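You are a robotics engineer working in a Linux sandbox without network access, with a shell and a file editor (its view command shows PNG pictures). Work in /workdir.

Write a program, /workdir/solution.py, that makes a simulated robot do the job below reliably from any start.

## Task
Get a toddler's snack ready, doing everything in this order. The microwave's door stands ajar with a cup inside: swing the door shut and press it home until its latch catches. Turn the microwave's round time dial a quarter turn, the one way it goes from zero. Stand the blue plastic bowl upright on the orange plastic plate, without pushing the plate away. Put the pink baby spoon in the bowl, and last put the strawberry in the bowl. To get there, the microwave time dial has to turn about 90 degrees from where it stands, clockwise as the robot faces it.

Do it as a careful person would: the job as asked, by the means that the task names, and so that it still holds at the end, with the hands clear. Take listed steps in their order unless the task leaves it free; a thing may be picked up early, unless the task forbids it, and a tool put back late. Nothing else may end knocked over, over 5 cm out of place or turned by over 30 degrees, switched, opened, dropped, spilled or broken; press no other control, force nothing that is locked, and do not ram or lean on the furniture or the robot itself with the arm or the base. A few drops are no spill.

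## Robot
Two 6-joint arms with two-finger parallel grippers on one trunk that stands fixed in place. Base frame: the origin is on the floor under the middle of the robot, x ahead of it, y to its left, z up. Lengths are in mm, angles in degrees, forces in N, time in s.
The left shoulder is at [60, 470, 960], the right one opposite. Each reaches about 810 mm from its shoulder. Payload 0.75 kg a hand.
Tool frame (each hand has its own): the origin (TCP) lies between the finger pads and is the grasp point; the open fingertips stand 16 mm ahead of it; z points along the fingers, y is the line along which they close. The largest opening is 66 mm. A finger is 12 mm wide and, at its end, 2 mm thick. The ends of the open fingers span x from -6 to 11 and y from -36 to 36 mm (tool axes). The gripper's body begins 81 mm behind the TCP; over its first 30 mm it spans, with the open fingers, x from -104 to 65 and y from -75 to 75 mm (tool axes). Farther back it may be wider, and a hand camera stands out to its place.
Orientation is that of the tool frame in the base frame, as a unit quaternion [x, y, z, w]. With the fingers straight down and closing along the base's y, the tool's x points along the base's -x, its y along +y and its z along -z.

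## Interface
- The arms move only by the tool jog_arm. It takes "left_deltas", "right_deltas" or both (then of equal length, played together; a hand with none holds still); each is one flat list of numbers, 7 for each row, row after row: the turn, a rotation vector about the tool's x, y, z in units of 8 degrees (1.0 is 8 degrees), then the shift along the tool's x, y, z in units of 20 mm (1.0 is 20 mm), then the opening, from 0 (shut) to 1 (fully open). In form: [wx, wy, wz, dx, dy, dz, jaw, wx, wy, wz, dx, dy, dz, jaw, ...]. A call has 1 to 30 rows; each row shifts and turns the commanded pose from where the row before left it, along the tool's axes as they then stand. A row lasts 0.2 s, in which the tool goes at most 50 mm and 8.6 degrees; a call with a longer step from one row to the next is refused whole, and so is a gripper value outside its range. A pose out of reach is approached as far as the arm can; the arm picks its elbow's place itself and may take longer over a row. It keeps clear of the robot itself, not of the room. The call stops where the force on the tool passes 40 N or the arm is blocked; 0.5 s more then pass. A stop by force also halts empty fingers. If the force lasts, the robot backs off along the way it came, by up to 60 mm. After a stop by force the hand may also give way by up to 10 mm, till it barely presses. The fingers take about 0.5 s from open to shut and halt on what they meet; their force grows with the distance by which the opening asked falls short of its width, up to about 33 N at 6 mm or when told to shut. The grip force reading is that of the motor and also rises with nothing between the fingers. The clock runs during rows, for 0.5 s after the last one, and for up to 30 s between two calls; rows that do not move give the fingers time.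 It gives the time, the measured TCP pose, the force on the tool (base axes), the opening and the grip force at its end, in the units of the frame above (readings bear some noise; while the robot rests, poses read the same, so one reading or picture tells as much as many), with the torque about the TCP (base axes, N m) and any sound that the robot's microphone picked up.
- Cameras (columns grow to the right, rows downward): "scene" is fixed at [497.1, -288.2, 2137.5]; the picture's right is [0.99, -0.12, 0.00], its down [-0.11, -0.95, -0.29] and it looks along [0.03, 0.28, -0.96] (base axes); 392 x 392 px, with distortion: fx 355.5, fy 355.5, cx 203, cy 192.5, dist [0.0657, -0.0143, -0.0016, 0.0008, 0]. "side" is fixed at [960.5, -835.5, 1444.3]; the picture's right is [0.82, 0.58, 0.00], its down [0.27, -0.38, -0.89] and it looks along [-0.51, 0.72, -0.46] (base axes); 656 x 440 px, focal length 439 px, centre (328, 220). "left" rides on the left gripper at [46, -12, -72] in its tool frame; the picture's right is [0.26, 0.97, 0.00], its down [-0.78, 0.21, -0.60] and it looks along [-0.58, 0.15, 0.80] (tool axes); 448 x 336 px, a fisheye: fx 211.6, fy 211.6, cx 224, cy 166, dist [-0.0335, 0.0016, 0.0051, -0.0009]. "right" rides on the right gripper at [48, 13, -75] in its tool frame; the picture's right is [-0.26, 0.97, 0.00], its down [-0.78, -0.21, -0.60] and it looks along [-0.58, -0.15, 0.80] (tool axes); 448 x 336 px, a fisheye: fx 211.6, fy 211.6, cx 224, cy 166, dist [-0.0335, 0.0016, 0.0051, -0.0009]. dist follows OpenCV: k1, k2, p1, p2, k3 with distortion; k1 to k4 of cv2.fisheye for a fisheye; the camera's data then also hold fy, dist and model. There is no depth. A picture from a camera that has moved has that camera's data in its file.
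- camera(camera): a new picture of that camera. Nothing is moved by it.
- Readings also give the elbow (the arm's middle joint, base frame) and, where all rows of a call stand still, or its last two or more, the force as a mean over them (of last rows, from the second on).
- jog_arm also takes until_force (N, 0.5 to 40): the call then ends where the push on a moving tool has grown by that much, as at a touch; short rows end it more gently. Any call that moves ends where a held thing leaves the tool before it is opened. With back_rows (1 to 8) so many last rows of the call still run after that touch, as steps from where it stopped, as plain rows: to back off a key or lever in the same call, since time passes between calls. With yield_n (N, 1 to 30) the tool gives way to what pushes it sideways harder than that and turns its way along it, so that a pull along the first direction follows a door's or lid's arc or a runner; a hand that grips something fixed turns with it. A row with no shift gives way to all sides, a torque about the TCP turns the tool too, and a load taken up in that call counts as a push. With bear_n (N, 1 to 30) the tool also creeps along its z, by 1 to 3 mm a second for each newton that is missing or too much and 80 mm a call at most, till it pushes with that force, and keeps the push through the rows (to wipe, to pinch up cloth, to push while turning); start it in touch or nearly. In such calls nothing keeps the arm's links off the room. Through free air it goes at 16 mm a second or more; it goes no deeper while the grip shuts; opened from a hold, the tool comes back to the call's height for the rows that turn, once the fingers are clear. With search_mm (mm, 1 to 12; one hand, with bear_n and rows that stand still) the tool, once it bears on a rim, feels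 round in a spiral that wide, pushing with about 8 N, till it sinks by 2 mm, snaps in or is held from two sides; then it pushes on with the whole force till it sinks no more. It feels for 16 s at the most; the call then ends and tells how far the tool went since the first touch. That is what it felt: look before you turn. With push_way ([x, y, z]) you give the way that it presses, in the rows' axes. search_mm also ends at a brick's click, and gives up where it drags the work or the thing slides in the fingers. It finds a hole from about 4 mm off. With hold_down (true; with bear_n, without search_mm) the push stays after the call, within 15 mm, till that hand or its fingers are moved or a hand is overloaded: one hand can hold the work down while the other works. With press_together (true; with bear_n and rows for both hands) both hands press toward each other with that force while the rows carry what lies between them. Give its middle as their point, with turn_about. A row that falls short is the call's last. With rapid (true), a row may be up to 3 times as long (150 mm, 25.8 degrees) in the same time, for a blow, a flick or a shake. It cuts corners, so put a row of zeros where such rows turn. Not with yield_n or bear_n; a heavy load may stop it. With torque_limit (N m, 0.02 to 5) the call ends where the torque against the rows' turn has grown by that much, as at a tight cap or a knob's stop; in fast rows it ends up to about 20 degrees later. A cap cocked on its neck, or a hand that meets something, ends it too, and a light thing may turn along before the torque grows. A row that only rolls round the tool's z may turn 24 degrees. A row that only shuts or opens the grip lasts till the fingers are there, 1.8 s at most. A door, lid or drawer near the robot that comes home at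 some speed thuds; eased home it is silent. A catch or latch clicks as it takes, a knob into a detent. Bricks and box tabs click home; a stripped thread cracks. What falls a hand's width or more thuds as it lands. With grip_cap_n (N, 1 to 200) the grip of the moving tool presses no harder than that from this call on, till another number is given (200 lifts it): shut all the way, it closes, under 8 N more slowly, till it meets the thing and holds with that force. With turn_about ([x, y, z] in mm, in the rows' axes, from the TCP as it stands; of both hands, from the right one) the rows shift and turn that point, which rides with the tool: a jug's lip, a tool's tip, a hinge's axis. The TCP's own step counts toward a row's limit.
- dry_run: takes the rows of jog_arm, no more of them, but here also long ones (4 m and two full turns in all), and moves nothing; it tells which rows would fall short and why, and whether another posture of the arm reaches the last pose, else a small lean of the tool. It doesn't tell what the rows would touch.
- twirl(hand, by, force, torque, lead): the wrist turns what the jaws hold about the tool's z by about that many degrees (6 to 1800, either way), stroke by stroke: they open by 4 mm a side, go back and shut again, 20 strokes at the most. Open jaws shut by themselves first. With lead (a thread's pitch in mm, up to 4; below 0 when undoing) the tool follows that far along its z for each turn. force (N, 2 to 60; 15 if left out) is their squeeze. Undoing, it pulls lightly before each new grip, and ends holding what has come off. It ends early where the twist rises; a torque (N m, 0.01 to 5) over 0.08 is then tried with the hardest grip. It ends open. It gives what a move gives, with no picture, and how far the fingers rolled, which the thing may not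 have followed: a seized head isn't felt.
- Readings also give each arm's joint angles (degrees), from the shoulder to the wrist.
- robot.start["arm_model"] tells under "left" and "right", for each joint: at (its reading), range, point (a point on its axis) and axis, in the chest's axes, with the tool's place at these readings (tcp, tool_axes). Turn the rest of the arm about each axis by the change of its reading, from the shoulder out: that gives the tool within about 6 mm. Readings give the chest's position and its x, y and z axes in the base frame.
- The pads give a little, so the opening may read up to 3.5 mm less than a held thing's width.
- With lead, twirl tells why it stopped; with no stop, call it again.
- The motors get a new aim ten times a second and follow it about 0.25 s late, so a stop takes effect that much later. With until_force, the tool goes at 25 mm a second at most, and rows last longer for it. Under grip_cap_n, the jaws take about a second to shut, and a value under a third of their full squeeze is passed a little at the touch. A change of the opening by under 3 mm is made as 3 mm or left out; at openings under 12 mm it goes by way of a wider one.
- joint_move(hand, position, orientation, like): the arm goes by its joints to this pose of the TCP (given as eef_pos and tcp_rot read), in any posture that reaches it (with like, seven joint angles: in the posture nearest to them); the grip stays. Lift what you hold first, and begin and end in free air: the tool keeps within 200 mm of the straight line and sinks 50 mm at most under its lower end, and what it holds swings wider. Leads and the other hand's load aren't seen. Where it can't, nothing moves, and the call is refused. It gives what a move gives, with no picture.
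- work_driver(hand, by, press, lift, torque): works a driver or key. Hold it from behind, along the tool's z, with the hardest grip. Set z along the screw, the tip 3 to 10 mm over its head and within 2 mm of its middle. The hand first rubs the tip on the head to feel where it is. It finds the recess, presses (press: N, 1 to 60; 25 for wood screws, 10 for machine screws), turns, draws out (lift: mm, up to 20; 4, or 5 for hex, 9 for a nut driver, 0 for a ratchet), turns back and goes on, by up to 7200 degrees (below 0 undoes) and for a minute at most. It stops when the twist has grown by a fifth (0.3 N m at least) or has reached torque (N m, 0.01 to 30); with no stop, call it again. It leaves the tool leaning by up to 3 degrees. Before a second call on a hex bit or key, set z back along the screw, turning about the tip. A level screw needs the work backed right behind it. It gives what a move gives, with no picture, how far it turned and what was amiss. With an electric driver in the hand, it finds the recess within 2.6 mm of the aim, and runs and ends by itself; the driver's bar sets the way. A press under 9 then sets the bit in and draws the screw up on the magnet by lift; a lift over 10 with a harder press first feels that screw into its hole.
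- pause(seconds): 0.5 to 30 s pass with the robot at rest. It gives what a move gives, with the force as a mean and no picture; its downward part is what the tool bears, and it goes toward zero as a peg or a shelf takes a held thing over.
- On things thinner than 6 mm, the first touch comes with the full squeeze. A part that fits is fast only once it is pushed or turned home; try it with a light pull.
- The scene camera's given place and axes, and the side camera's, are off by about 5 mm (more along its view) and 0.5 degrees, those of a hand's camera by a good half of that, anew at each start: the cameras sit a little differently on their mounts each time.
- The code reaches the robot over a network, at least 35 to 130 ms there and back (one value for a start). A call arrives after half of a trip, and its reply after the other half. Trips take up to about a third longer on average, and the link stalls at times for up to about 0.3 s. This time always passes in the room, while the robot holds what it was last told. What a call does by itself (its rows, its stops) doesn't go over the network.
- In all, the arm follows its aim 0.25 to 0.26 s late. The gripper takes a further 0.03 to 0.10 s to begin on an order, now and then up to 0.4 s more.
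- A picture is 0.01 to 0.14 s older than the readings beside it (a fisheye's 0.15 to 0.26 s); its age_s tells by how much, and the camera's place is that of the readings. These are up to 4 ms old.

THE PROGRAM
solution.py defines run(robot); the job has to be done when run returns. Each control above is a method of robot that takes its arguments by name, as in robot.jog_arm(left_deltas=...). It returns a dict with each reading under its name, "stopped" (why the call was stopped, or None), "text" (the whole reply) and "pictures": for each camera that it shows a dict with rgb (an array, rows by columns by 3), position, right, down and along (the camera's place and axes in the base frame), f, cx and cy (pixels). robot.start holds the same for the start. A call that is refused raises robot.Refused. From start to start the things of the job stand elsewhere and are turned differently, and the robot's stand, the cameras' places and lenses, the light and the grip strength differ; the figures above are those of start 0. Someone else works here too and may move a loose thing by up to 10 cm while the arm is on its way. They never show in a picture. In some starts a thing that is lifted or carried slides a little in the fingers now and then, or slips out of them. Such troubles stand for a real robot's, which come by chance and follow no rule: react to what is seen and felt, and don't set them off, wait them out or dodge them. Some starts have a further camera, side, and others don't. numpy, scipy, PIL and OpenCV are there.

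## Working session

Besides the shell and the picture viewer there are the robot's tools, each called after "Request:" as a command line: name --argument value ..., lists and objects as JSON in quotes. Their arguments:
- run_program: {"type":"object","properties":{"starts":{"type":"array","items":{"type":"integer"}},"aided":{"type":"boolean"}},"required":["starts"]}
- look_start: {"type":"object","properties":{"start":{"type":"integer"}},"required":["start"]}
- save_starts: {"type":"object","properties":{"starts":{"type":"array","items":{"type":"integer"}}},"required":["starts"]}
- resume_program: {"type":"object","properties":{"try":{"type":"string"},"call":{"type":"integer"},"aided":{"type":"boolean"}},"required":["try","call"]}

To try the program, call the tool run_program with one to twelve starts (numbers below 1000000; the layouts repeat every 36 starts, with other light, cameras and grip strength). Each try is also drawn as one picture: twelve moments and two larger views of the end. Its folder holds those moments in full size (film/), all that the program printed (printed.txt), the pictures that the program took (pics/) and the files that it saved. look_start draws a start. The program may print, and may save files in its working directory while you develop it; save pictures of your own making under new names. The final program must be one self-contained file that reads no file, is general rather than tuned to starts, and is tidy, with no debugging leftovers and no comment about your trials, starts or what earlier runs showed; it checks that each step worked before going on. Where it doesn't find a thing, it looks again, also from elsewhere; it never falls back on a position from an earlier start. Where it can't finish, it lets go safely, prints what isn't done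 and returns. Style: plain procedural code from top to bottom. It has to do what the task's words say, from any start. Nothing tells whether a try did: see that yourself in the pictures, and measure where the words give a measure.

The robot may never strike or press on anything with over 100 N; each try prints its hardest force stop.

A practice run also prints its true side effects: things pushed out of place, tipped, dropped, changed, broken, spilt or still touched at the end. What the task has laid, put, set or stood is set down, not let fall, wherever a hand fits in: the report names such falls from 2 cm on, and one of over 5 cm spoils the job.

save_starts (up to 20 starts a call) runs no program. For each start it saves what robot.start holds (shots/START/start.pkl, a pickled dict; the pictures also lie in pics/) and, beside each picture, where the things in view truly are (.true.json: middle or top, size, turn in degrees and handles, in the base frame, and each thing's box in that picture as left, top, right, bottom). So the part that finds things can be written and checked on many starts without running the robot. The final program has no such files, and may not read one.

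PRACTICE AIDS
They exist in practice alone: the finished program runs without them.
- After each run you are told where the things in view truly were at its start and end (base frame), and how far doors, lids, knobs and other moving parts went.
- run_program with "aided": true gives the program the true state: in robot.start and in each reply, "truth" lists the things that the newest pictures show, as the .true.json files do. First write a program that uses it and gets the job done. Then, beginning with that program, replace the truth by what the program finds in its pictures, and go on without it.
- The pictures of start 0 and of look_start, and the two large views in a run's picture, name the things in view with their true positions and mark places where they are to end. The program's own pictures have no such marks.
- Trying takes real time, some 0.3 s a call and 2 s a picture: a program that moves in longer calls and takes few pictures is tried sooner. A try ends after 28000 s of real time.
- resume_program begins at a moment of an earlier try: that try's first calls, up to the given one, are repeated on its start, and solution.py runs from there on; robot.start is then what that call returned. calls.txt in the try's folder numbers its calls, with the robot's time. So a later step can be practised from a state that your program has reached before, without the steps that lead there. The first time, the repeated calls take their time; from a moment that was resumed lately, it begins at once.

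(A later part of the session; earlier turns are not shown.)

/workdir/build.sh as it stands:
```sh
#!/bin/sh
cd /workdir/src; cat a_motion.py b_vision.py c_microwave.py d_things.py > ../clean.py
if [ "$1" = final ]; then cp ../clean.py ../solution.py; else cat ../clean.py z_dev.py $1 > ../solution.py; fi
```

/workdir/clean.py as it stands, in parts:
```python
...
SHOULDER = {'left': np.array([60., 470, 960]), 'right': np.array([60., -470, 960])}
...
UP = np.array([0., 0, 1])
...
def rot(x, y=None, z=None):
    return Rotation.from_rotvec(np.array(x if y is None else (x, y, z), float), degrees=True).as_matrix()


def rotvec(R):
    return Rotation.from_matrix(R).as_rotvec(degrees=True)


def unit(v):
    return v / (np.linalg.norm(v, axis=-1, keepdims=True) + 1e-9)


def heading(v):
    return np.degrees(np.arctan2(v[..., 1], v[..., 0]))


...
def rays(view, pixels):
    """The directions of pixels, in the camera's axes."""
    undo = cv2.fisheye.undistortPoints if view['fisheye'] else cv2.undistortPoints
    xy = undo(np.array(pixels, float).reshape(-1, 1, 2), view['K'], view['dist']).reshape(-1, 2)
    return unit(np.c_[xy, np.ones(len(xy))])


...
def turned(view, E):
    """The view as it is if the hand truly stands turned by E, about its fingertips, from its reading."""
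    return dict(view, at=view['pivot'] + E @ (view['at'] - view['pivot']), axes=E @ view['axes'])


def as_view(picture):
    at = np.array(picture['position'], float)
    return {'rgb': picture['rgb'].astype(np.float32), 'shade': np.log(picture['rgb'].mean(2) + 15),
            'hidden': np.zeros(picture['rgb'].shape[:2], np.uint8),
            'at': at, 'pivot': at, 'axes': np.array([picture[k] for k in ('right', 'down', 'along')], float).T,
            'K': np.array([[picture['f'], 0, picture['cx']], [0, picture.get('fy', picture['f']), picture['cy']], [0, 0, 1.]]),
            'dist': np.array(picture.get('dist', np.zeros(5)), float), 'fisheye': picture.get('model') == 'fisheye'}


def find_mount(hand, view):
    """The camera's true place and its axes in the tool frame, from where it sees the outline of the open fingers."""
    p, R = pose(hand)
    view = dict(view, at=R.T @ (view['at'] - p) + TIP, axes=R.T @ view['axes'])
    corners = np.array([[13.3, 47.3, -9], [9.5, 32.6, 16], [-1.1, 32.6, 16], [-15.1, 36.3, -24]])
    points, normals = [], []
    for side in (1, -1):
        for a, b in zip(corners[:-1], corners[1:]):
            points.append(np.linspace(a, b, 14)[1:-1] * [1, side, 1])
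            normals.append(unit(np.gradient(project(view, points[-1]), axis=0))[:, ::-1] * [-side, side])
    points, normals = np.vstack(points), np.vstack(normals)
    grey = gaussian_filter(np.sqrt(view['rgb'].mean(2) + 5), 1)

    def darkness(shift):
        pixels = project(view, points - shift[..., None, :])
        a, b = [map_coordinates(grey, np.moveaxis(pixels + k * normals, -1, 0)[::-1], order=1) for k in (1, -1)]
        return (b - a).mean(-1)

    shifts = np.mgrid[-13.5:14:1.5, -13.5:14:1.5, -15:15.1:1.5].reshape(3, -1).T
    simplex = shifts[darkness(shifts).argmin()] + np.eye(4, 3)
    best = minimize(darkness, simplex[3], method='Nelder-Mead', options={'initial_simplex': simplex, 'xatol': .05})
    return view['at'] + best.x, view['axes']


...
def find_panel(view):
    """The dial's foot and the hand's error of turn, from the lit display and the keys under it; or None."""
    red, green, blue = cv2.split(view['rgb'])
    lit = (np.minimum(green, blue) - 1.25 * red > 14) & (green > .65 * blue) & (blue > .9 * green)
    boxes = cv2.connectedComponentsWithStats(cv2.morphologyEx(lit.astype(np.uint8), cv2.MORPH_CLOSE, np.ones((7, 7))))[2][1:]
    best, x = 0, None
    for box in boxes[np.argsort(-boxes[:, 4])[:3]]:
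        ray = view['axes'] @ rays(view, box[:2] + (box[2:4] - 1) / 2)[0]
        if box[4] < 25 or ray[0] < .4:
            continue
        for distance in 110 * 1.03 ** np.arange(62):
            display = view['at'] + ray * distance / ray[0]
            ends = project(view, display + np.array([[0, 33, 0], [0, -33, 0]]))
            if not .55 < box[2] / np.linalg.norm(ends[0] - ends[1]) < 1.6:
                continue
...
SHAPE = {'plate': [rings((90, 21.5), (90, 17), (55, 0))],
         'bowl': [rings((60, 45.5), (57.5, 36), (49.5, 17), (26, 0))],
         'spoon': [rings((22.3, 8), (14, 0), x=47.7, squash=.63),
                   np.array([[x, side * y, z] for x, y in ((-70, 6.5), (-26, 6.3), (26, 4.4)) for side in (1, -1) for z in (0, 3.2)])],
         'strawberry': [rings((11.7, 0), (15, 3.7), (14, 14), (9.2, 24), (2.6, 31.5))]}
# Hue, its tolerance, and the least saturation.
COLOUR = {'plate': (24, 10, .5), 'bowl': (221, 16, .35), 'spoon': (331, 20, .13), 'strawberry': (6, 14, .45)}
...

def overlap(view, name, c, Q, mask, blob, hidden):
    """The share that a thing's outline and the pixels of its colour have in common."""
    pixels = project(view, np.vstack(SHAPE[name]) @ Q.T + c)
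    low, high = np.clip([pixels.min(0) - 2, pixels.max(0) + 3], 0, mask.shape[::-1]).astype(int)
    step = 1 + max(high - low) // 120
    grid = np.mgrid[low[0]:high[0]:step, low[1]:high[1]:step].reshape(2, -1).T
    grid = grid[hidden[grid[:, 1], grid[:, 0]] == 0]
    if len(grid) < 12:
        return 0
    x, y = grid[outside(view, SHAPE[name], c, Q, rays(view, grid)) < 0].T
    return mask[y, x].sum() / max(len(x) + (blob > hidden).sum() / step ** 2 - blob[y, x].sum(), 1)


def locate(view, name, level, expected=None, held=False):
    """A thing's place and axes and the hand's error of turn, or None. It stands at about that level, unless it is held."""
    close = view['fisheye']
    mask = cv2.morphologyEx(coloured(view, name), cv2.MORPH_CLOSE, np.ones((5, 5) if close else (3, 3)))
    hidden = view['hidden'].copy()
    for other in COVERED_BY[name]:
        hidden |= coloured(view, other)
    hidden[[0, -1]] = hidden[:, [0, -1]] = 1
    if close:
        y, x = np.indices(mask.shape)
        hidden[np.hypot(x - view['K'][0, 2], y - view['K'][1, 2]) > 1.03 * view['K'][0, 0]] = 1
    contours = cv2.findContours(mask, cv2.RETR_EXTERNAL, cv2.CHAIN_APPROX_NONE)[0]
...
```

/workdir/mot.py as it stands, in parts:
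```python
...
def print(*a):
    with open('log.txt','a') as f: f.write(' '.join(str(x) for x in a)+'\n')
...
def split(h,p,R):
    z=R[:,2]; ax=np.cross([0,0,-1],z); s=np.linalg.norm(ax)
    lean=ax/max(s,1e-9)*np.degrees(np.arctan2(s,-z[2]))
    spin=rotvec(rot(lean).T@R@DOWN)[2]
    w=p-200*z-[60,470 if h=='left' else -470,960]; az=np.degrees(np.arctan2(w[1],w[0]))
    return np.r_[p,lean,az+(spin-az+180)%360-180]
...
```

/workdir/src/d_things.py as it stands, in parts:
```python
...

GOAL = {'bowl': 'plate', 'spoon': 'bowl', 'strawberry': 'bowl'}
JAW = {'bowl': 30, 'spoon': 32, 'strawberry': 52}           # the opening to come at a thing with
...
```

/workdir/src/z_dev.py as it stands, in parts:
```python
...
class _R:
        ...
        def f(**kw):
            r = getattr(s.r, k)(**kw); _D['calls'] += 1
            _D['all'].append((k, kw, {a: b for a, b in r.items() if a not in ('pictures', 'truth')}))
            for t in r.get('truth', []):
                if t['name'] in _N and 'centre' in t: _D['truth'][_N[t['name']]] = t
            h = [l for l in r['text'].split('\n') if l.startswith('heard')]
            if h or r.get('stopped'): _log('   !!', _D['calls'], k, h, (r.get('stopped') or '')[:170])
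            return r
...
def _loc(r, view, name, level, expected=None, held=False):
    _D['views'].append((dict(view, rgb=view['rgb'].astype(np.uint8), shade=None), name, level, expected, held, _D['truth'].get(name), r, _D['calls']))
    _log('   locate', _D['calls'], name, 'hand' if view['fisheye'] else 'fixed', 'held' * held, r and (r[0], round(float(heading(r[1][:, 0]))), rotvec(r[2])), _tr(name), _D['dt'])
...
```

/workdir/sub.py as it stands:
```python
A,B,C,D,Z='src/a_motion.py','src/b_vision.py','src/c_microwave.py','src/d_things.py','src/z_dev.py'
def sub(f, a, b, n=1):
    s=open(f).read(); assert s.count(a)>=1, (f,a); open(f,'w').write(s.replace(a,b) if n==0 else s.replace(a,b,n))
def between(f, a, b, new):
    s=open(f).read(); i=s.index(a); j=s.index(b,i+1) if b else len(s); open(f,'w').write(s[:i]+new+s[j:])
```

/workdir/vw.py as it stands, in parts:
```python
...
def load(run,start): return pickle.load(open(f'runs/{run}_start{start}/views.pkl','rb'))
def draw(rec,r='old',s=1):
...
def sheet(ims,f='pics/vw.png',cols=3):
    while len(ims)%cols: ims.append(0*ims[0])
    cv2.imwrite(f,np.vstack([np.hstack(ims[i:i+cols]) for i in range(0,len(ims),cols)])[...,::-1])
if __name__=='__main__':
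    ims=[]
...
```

View /workdir/pics/vw.png

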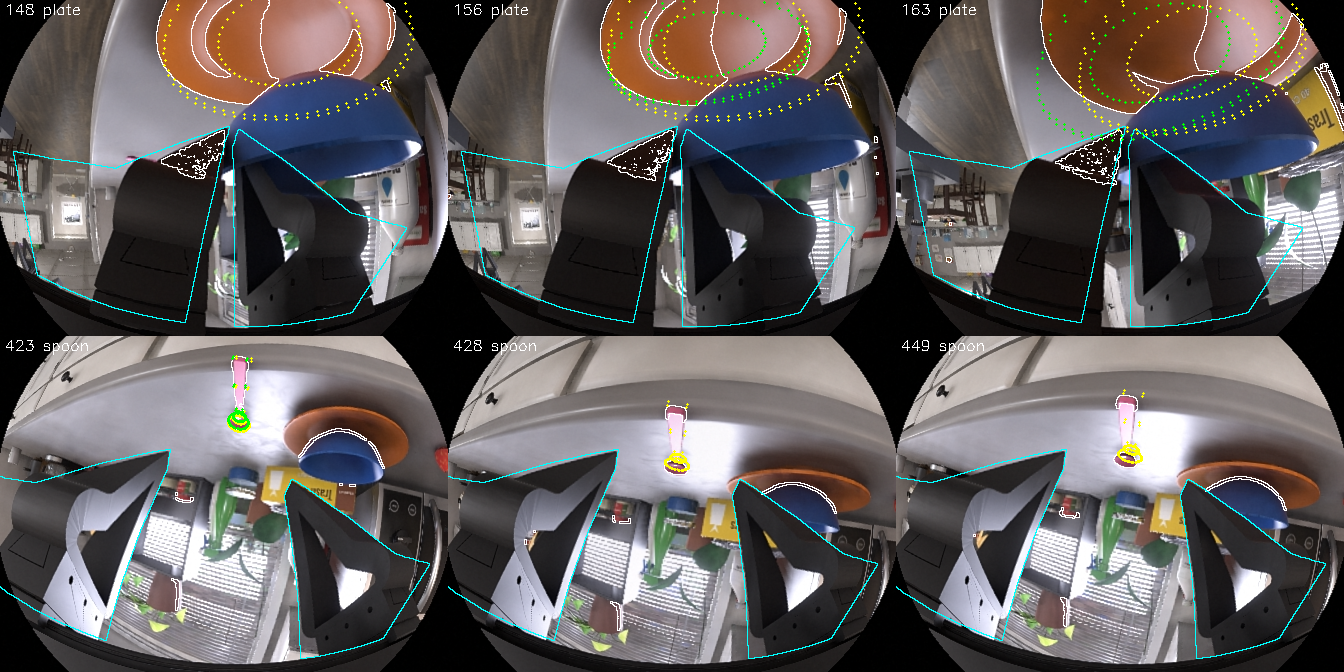

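```bash
cd /workdir; python - <<'E'
from sub import *
between(B,"# Hue, its tolerance","def overlap",'''# Hue, how far glare draws it back as the saturation falls, its tolerance, and the least saturation.
COLOUR = {'plate': (31, 5, 9, .15), 'bowl': (217, -5, 20, .25), 'spoon': (338, 2.5, 20, .13), 'strawberry': (6, 0, 14, .45)}
COVERED_BY = {'plate': ('bowl', 'spoon'), 'bowl': ('spoon', 'strawberry'), 'spoon': ('strawberry',), 'strawberry': ()}


def coloured(view, name):
    """The pixels that have a thing's colour."""
    hue, saturation, value = cv2.split(cv2.cvtColor(cv2.GaussianBlur(view['rgb'], (3, 3), .6), cv2.COLOR_RGB2HSV))
    middle, drift, tolerance, least = COLOUR[name]
    off = (hue + drift / (saturation + .01) - middle + 180) % 360 - 180
    own = saturation * ((abs(off) < tolerance) & (saturation * value > 14))
    return ((own > least) & (own > .5 * cv2.dilate(own, np.ones((5, 5))))).astype(np.uint8)


def beyond(corners, directions):
    """By how many radians each of these directions lies outside the convex outline of those of the corners."""
    w = unit(corners.mean(0))
    u = unit(np.cross(w, [0, 1, 0]))
    flat = corners @ np.c_[u, np.cross(w, u)] / np.maximum(corners @ w, .05)[:, None]
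    hull = corners[cv2.convexHull(1000 * flat.astype(np.float32), returnPoints=False)[:, 0]]
    return (directions @ unit(np.cross(np.roll(hull, -1, 0), hull)).T).max(1)


def outside(view, parts, c, Q, directions):
    """By how many pixels these rays pass outside the outline of convex parts that stand at c with the axes Q."""
    return view['K'][0, 0] * np.min([beyond(unit((part @ Q.T + c - view['at']) @ view['axes']), directions) for part in parts], axis=0)


def fit_outline(view, name, edge, c, Q, loose):
    """Shifts and turns a thing, and tilts the camera, within about loose, till its outline lies on the edge's rays."""
    def gap(x):
        return outside(turned(view, rot(x[4], x[5], 0)), SHAPE[name], c + x[:3], rot(0, 0, x[3]) @ Q, edge) + .4

    x = np.zeros(6)
    for scale in (20, 12, 8, 5, 3, 2, 1.5, 1, 1, 1):
        e = gap(x)
        J = np.array([gap(x + .05 * k) - e for k in np.eye(6)]).T / .05
        weight = min(1, 20 / len(e)) * max(scale / 2, 1) ** 2 / (scale ** 2 + e * e)
        doubt = np.linalg.inv(J.T * weight @ J + np.diag(loose ** -2.))
        step = doubt @ (J.T @ (weight * e) + x / loose ** 2)
        x -= step / max(1, abs(step).max() / 15)
    return c + x[:3], rot(0, 0, x[3]) @ Q, rot(x[4], x[5], 0), np.sqrt(doubt[0, 0] + doubt[1, 1])


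''')
between(B,"def locate(",None,'''def blobs(view, name):
    """The pixels of a thing's colour, those where it can't be seen, and its larger patches, each with its edge's rays."""
    near = np.ones((9, 9) if view['fisheye'] else (3, 3))
    covered = np.zeros_like(view['hidden'])
    for other in COVERED_BY[name]:
        covered |= cv2.morphologyEx(coloured(view, other), cv2.MORPH_OPEN, np.ones((3, 3) if view['fisheye'] else (2, 2)))
    hidden = view['hidden'] | covered
    mask = cv2.morphologyEx(coloured(view, name) > view['hidden'], cv2.MORPH_CLOSE, near[:5, :5]) if 0 else cv2.morphologyEx(coloured(view, name) & ~view['hidden'], cv2.MORPH_CLOSE, near[:5, :5])
    labels = cv2.connectedComponents(cv2.dilate(mask | covered * (name == 'bowl'), near[:7, :7]))[1] * mask
    sizes = np.bincount(labels.ravel())[1:]
    patches = []
    for label in np.argsort(-sizes)[:min(6, (sizes > 20).sum())] + 1:
        blob = (labels == label).astype(np.uint8)
        pixels = np.vstack(cv2.findContours(blob, cv2.RETR_EXTERNAL, cv2.CHAIN_APPROX_NONE)[0])[:, 0]
        edge = rays(view, pixels)
        real = cv2.dilate(hidden, near)[pixels[:, 1], pixels[:, 0]] == 0
        if name != 'spoon':
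            real &= beyond(edge, edge) * view['K'][0, 0] > -2 - np.sqrt(blob.sum()) / 30
        if real.sum() >= 10:
            patches.append((blob, edge[real][::1 + real.sum() // 250]))
    return mask, hidden, patches


def locate(view, name, level, expected=None, held=False):
    """A thing's place and axes and the hand's error of turn, or None. It stands at about that level, unless it is held."""
    mask, hidden, patches = blobs(view, name)
    size = np.ptp(np.vstack(SHAPE[name]), axis=0)
    spin = 45 if name == 'spoon' else .01
    loose = np.array([200, 200, 8, spin, 3, 3] if view['fisheye'] else [200, 200, 2, spin, .01, .01])
    best, found = .55, None
    for blob, edge in patches:
        directions = rays(view, np.argwhere(blob)[::1 + int(blob.sum()) // 500, ::-1]) @ view['axes'].T
        ground = view['at'] + directions * (level + .6 * size[2] - view['at'][2]) / np.minimum(directions[:, 2:], -.02)
        middle = np.median(ground, axis=0)
        way = np.linalg.svd(ground - middle, full_matrices=False)[2][0]
        low, high = np.percentile((ground - middle) @ way, [1, 99])
        guesses = []
        if expected is not None and outside(view, SHAPE[name], *expected, directions @ view['axes']).min() < 0:
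            guesses.append((*expected, np.array([2, 2, 2, spin / 4, 5, 5]) if held else np.minimum(loose, 15), .03))
        near = min(np.linalg.norm(middle - s) for s in SHOULDER.values()) < 950
        if near and not held and .4 < (high - low) / size[0] < 6:
            middle = (middle + way * (low + high) / 2 * (name == 'spoon')) * [1, 1, 0] + level * UP
            guesses += [(middle, rot(0, 0, heading(way) + turn), loose, 0) for turn in ((0, 180) if name == 'spoon' else (0,))]
        for c, Q, freedom, bonus in guesses:
            c, Q, E, doubt = fit_outline(view, name, edge, c, Q, freedom)
            score = overlap(turned(view, E), name, c, Q, mask, blob, hidden) + bonus
            if DEBUG: print('     ', int(blob.sum()), len(edge), c.round(), rotvec(E).round(1), round(doubt, 1), round(score, 2), bonus)
            if score > best and doubt < 20 and (held or abs(c[2] - level) < 30 and np.linalg.norm(rotvec(E)) < 11):
                best, found = score, (c, Q, E)
    return found
DEBUG = False
''')
sub(B,"    mask = cv2.morphologyEx(coloured(view, name) > view['hidden'], cv2.MORPH_CLOSE, near[:5, :5]) if 0 else cv2.morphologyEx(","    mask = cv2.morphologyEx(")
between(B,"def as_view","def find_mount",'''def as_view(picture):
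    """A picture with its camera's data, and with the colour cast taken out."""
    rgb = picture['rgb'].astype(np.float32) + 1
    grey = rgb[(rgb.min(2) > .7 * rgb.max(2)) & (rgb.min(2) > 25) & (rgb.max(2) < 235)]
    at = np.array(picture['position'], float)
    view = {'rgb': rgb / np.median(grey / grey.mean(1)[:, None], axis=0), 'shade': np.log(rgb.mean(2) + 14),
            'at': at, 'pivot': at, 'axes': np.array([picture[k] for k in ('right', 'down', 'along')], float).T,
            'K': np.array([[picture['f'], 0, picture['cx']], [0, picture.get('fy', picture['f']), picture['cy']], [0, 0, 1.]]),
            'dist': np.array(picture.get('dist', np.zeros(5)), float), 'fisheye': picture.get('model') == 'fisheye'}
    y, x = np.indices(rgb.shape[:2])
    view['hidden'] = np.uint8(view['fisheye'] & (np.hypot(x - picture['cx'], y - picture['cy']) > 1.03 * picture['f']))
    view['hidden'][[0, -1]] = view['hidden'][:, [0, -1]] = 1
    return view


''')
sub(B,'''    red, green, blue = cv2.split(view['rgb'])
    lit = (np.minimum(green, blue) - 1.25 * red > 14) & (green > .65 * blue) & (blue > .9 * green)
''','''    red, green, blue = cv2.split(cv2.GaussianBlur(view['rgb'], (3, 3), .6))
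    cyan = (np.minimum(green, blue) - red) * (green > .65 * blue) * (blue > .85 * green)
    lit = (cyan > 14) & (cyan > .1 * green) & (cyan > .4 * cv2.dilate(cyan, np.ones((15, 15))))
''')
sub(B,"for box in boxes[np.argsort(-boxes[:, 4])[:3]]:","for box in sorted(boxes, key=lambda b: -cyan[b[1]:b[1] + b[3], b[0]:b[0] + b[2]].max() * min(b[4], 100))[:3]:")
sub(Z,"view['rgb'].astype(np.uint8)","view['rgb'].astype(np.float16)")
E
./build.sh
cat > vt.py <<'E'
"""vt.py runs... : re-runs locate on saved views and compares with the truth"""
import sys,glob,pickle,clean
from vw import *
from multiprocessing import Pool
np.set_printoptions(precision=0,suppress=True,linewidth=200)
def prep(v):
    v=dict(v)
    if v['rgb'].dtype==np.uint8:
        rgb=v['rgb'].astype(np.float32)+1
        grey = rgb[(rgb.min(2) > .7 * rgb.max(2)) & (rgb.min(2) > 25) & (rgb.max(2) < 235)]
        v['rgb']=rgb/np.median(grey / grey.mean(1)[:, None], axis=0)
        y,x=np.indices(rgb.shape[:2]); h=v['hidden']|np.uint8(v['fisheye']&(np.hypot(x-v['K'][0,2],y-v['K'][1,2])>1.03*v['K'][0,0])); h[[0,-1]]=h[:,[0,-1]]=1; v['hidden']=h
    v['rgb']=v['rgb'].astype(np.float32); return v
H={'bowl':23,'plate':11,'spoon':4,'strawberry':16.5}
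def err(r,name,t):
    if not r or not t: return None
    return r[0]+r[1][:,2]*H[name]-t['centre']
def one(f):
    out=[]
    for rec in pickle.load(open(f,'rb')):
        v,name,level,exp,held,t,old,call=rec
        r=locate(prep(v),name,level,exp,held)
        out.append((f.split('/')[1].replace('_start',':'),call,name,'held' if held else 'hand' if v['fisheye'] else 'fixed',err(old,name,t),err(r,name,t),r and rotvec(r[2]), bool(old), bool(r)))
    return out
if __name__=='__main__':
    if ':' in sys.argv[1]:
        clean.DEBUG=True; ims=[]
        for a in sys.argv[1:]:
            run,start,calls=a.split(':')
            for rec in load(run,start):
                if str(rec[-1]) in calls.split(','):
                    print(a,rec[-1],rec[1],rec[2],rec[5] and rec[5]['centre']); v=prep(rec[0]); ims.append(draw((v,*rec[1:]),locate(v,*rec[1:5])))
        sheet(ims)
    else:
        R=sum(Pool(2).map(one,[f for r in sys.argv[1:] for f in sorted(glob.glob(f'runs/{r}_*/views.pkl'))]),[])
        pickle.dump(R,open('vt.pkl','wb'))
        for name in H:
            for kind in ('fixed','hand','held'):
                S=[r for r in R if r[2]==name and r[3]==kind]
                if S: print(name,kind,len(S),*[f'| none {sum(not r[k+3] for r in S)} xy '+str(np.percentile([np.hypot(*r[k][:2]) for r in S if r[k] is not None] or [0],[50,90,100])) for k in (4,5)])
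        for r in R:
            if not r[8] or r[5] is not None and np.hypot(*r[5][:2])>(16 if r[3]!='fixed' else 26): print(*r[:7])
E
time python vt.py 008 009
```

```text
bowl fixed 45 | none 0 xy [15. 19. 23.] | none 0 xy [12. 19. 23.]
bowl hand 63 | none 7 xy [ 6. 17. 39.] | none 0 xy [ 5.  9. 22.]
bowl held 46 | none 0 xy [ 6. 11. 60.] | none 0 xy [ 5.  8. 11.]
plate fixed 46 | none 4 xy [ 8. 18. 19.] | none 0 xy [10. 17. 22.]
plate hand 31 | none 19 xy [ 4. 44. 50.] | none 0 xy [ 6.  9. 11.]
spoon fixed 27 | none 0 xy [13. 21. 23.] | none 0 xy [13. 21. 23.]
spoon hand 30 | none 6 xy [4. 8. 8.] | none 6 xy [4. 5. 6.]
strawberry fixed 11 | none 0 xy [10. 17. 20.] | none 0 xy [10. 17. 20.]
strawberry hand 12 | none 0 xy [4. 7. 8.] | none 0 xy [4. 7. 8.]
009:0 405 spoon hand None None None
009:0 416 spoon hand None None None
009:0 428 spoon hand None None None
009:0 439 spoon hand None None None
009:0 449 spoon hand None None None
009:0 460 spoon hand None None None
009:29 64 bowl hand [ 2. -5.  8.] [-12. -18.  21.] [7. 1. 0.]
009:29 67 bowl hand [ 0. -8. 11.] [ -8. -17.  17.] [ 5. -0.  0.]
real	0m14.991s
user	0m28.858s
sys	0m0.640s
```

```bash
cd /workdir; wc -l src/*; cat src/a_motion.py
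```

```text
  185 src/a_motion.py
  304 src/b_vision.py
  105 src/c_microwave.py
  423 src/d_things.py
   60 src/z_dev.py
 1077 total
"""Gets a toddler's snack ready: shuts the microwave, turns its dial, then sets out bowl, spoon and strawberry.

The arms' readings are only roughly true, so each target is measured with the camera of the hand that goes for it.
Lengths are in mm and angles in degrees.
"""
import re

import cv2
import numpy as np
from scipy.ndimage import gaussian_filter, map_coordinates
from scipy.optimize import least_squares, minimize
from scipy.spatial.transform import Rotation

HANDS = ('left', 'right')
SHOULDER = {'left': np.array([60., 470, 960]), 'right': np.array([60., -470, 960])}
ARM, HAND = 606, 200                    # shoulder to wrist with a straight elbow; wrist to TCP
STRETCH = 578                           # beyond this the elbow's friction reads like a collision
TIP = np.array([4., 0, 16])             # the middle of the fingertips, in the tool frame
OPEN = 66
UP = np.array([0., 0, 1])
DOWN = np.diag([-1., 1, -1])
LAG = np.array([[-.15, -.45], [1.3, .25]])  # how far shoulder and elbow trail their command, moving either way

state = {}      # the robot, its last reading, and what is known of its hands
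place = {}      # where each thing was last seen: the middle of its foot, and its axes


# ---------------------------------------------------------------- moving

def rot(x, y=None, z=None):
    return Rotation.from_rotvec(np.array(x if y is None else (x, y, z), float), degrees=True).as_matrix()


def rotvec(R):
    return Rotation.from_matrix(R).as_rotvec(degrees=True)


def unit(v):
    return v / (np.linalg.norm(v, axis=-1, keepdims=True) + 1e-9)


def heading(v):
    return np.degrees(np.arctan2(v[..., 1], v[..., 0]))


def leaning(tilt, toward):
    """Tool axes that lean from straight down toward a heading, with the camera on the low side."""
    return rot(0, 0, toward) @ rot(0, 180 - tilt, 0)


def pose(hand):
    """The fingertips' place and the tool's axes, as read."""
    R = Rotation.from_quat(state['reading'][hand + '_tcp_rot']).as_matrix()
    return state['reading'][hand + '_eef_pos'] + R @ TIP, R


def width(hand):
    return state['reading'][hand + '_width']


def wrist(hand, p, R):
    return p - R @ (TIP + HAND * UP) - SHOULDER[hand]


def arm_angles(hand, p, R):
    """The upper arm's rise and the elbow's bend at a pose."""
    w = wrist(hand, p, R)
    length = np.linalg.norm(w, axis=-1)
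    half = np.arccos(np.minimum(length / ARM, 1))
    return np.degrees([np.arcsin(w[..., 2] / length) + half, 2 * half])


def in_reach(hand, p, R):
    """The place p, drawn back toward the shoulder if the arm is too short for it."""
    w = wrist(hand, p, R)
    excess = np.hypot(*w[:2]) - np.sqrt((STRETCH + 4) ** 2 - w[2] ** 2)
    return p - max(excess, 0) * unit(w * [1, 1, 0])


def lean_and_spin(hand, p, R):
    """A pose as numbers that blend without winding the wrist up: place, lean from straight down, spin."""
    axis = np.cross(-UP, R[:, 2])
    lean = unit(axis) * np.degrees(np.arctan2(np.linalg.norm(axis), -R[2, 2]))
    ahead = heading(wrist(hand, p, R))
    return np.r_[p, lean, ahead + (rotvec(rot(lean).T @ R @ DOWN)[2] - ahead + 180) % 360 - 180]


def jog(hand, rows, **options):
    """Plays rows, and tells whether they ran to their end."""
    for i in range(0, len(rows), 30):
        reply = state['robot'].jog_arm(**{hand + '_deltas': np.ravel(rows[i:i + 30]).tolist()}, **options)
        state['reading'] = reply
        state['clicked'] |= 'click' in reply['text']
        if reply['stopped']:
            state['lag'][hand] = np.zeros(2)
            return False
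    return True


def move(hand, p, R=None, jaw=None, step=35, turn=6):
    """Takes the fingertips straight to p, first taking up the slack of a joint that has to reverse."""
    p0, R0 = pose(hand)
    R = R0 if R is None else R
    p = in_reach(hand, np.array(p, float), R)
    if jaw is not None:
        state['jaw'][hand] = jaw
    aim = arm_angles(hand, p, R)
    change = aim - arm_angles(hand, p0, R0)
    lag = np.where(change > .08, LAG[1], np.where(change < -.08, LAG[0], state['lag'][hand]))
    slack = lag - state['lag'][hand]
    axis = unit(np.cross(wrist(hand, p0, R0), UP))
    q, Q = p0 - R0 @ TIP, R0
    for joint, by in ((np.array(state['reading'][hand + '_elbow']), slack[1]), (SHOULDER[hand], -slack[0])):
        q, Q = joint + rot(axis * by) @ (q - joint), rot(axis * by) @ Q
    a, b = lean_and_spin(hand, p0, R0), lean_and_spin(hand, p, R)
    count = 1 + int(max(np.linalg.norm(p - p0) / step, (np.linalg.norm((b - a)[3:6]) + abs(b[6] - a[6])) / turn))
    rows = []
    for c in np.linspace(a, b, count + 1)[1:].tolist() + [b]:
        C = rot(c[3:6]) @ rot(0, 0, c[6]) @ DOWN
        tcp = c[:3] - C @ TIP
        rows.append([*rotvec(Q.T @ C) / 8, *Q.T @ (tcp - q) / 20, state['jaw'][hand] / OPEN])
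        q, Q = tcp, C
    if not jog(hand, rows):
        return False
    state['lag'][hand] = np.clip(lag + aim - arm_angles(hand, *pose(hand)), *LAG)
    return True


def reach(hand, p, R=None, jaw=None, step=35, within=1.5):
    """Moves, and then makes up for what the soft joints fell short by."""
    R = pose(hand)[1] if R is None else R
    for _ in range(4):
        if not move(hand, p, R, jaw, step):
            return False
        if np.linalg.norm(pose(hand)[0] - in_reach(hand, p, R)) < within:
            break
    return True


def creep(hand, p, R=None, step=6, feel=np.inf):
    """Keeps close to the straight line to p by going in short moves. It ends early where the tool stays behind,
    or where the push on it grows by more than feel."""
    p0, R0 = pose(hand)
    way, pushes = unit(p - p0), []
    for q in np.linspace(p0, p, 2 + int(np.linalg.norm(p - p0) / step))[1:]:
        if not move(hand, q, R0 if R is None else R, step=4) or (q - pose(hand)[0]) @ way > step + 2:
            return False
        pushes.append(-way @ state['reading'][hand + '_contact_force'])
        if len(pushes) > 2 and pushes[-1] > max(pushes[:2]) + feel:
            return False
    return True


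def touch_down(hand, depth):
    """Lowers the tool until it no longer follows, by that depth at the most."""
    p, R = pose(hand)
    held_up = 0
    while held_up < 2 and pose(hand)[0][2] > p[2] - depth:
        before = pose(hand)[0][2]
        if not move(hand, [p[0], p[1], before - 3], R):
            return
        held_up = held_up + 1 if pose(hand)[0][2] > before - 1.2 else 0


def set_jaw(hand, opening, rows=3, **options):
    openings = np.linspace(min(width(hand), OPEN), opening, rows + 1)[1:].clip(0)
    state['jaw'][hand] = opening
    return jog(hand, [[0] * 6 + [o / OPEN] for o in [*openings, opening, opening]], **options)


def travel(hand, p, R, jaw=None):
    """Takes an empty hand to a pose by way of free air, above everything on the counter."""
    here = pose(hand)[0]
    safe = state['counter'] + 130
    if here[2] < safe - 25:
        move(hand, [here[0], here[1], safe])
    if p[2] < safe - 25:
        move(hand, [p[0], p[1], safe], R, jaw)
    return reach(hand, p, R, jaw, within=6)


def park(hand):
    p = SHOULDER[hand] + [215, 0, 185]
    if np.linalg.norm(pose(hand)[0] - p) > 60:
        travel(hand, p, DOWN, OPEN)
```

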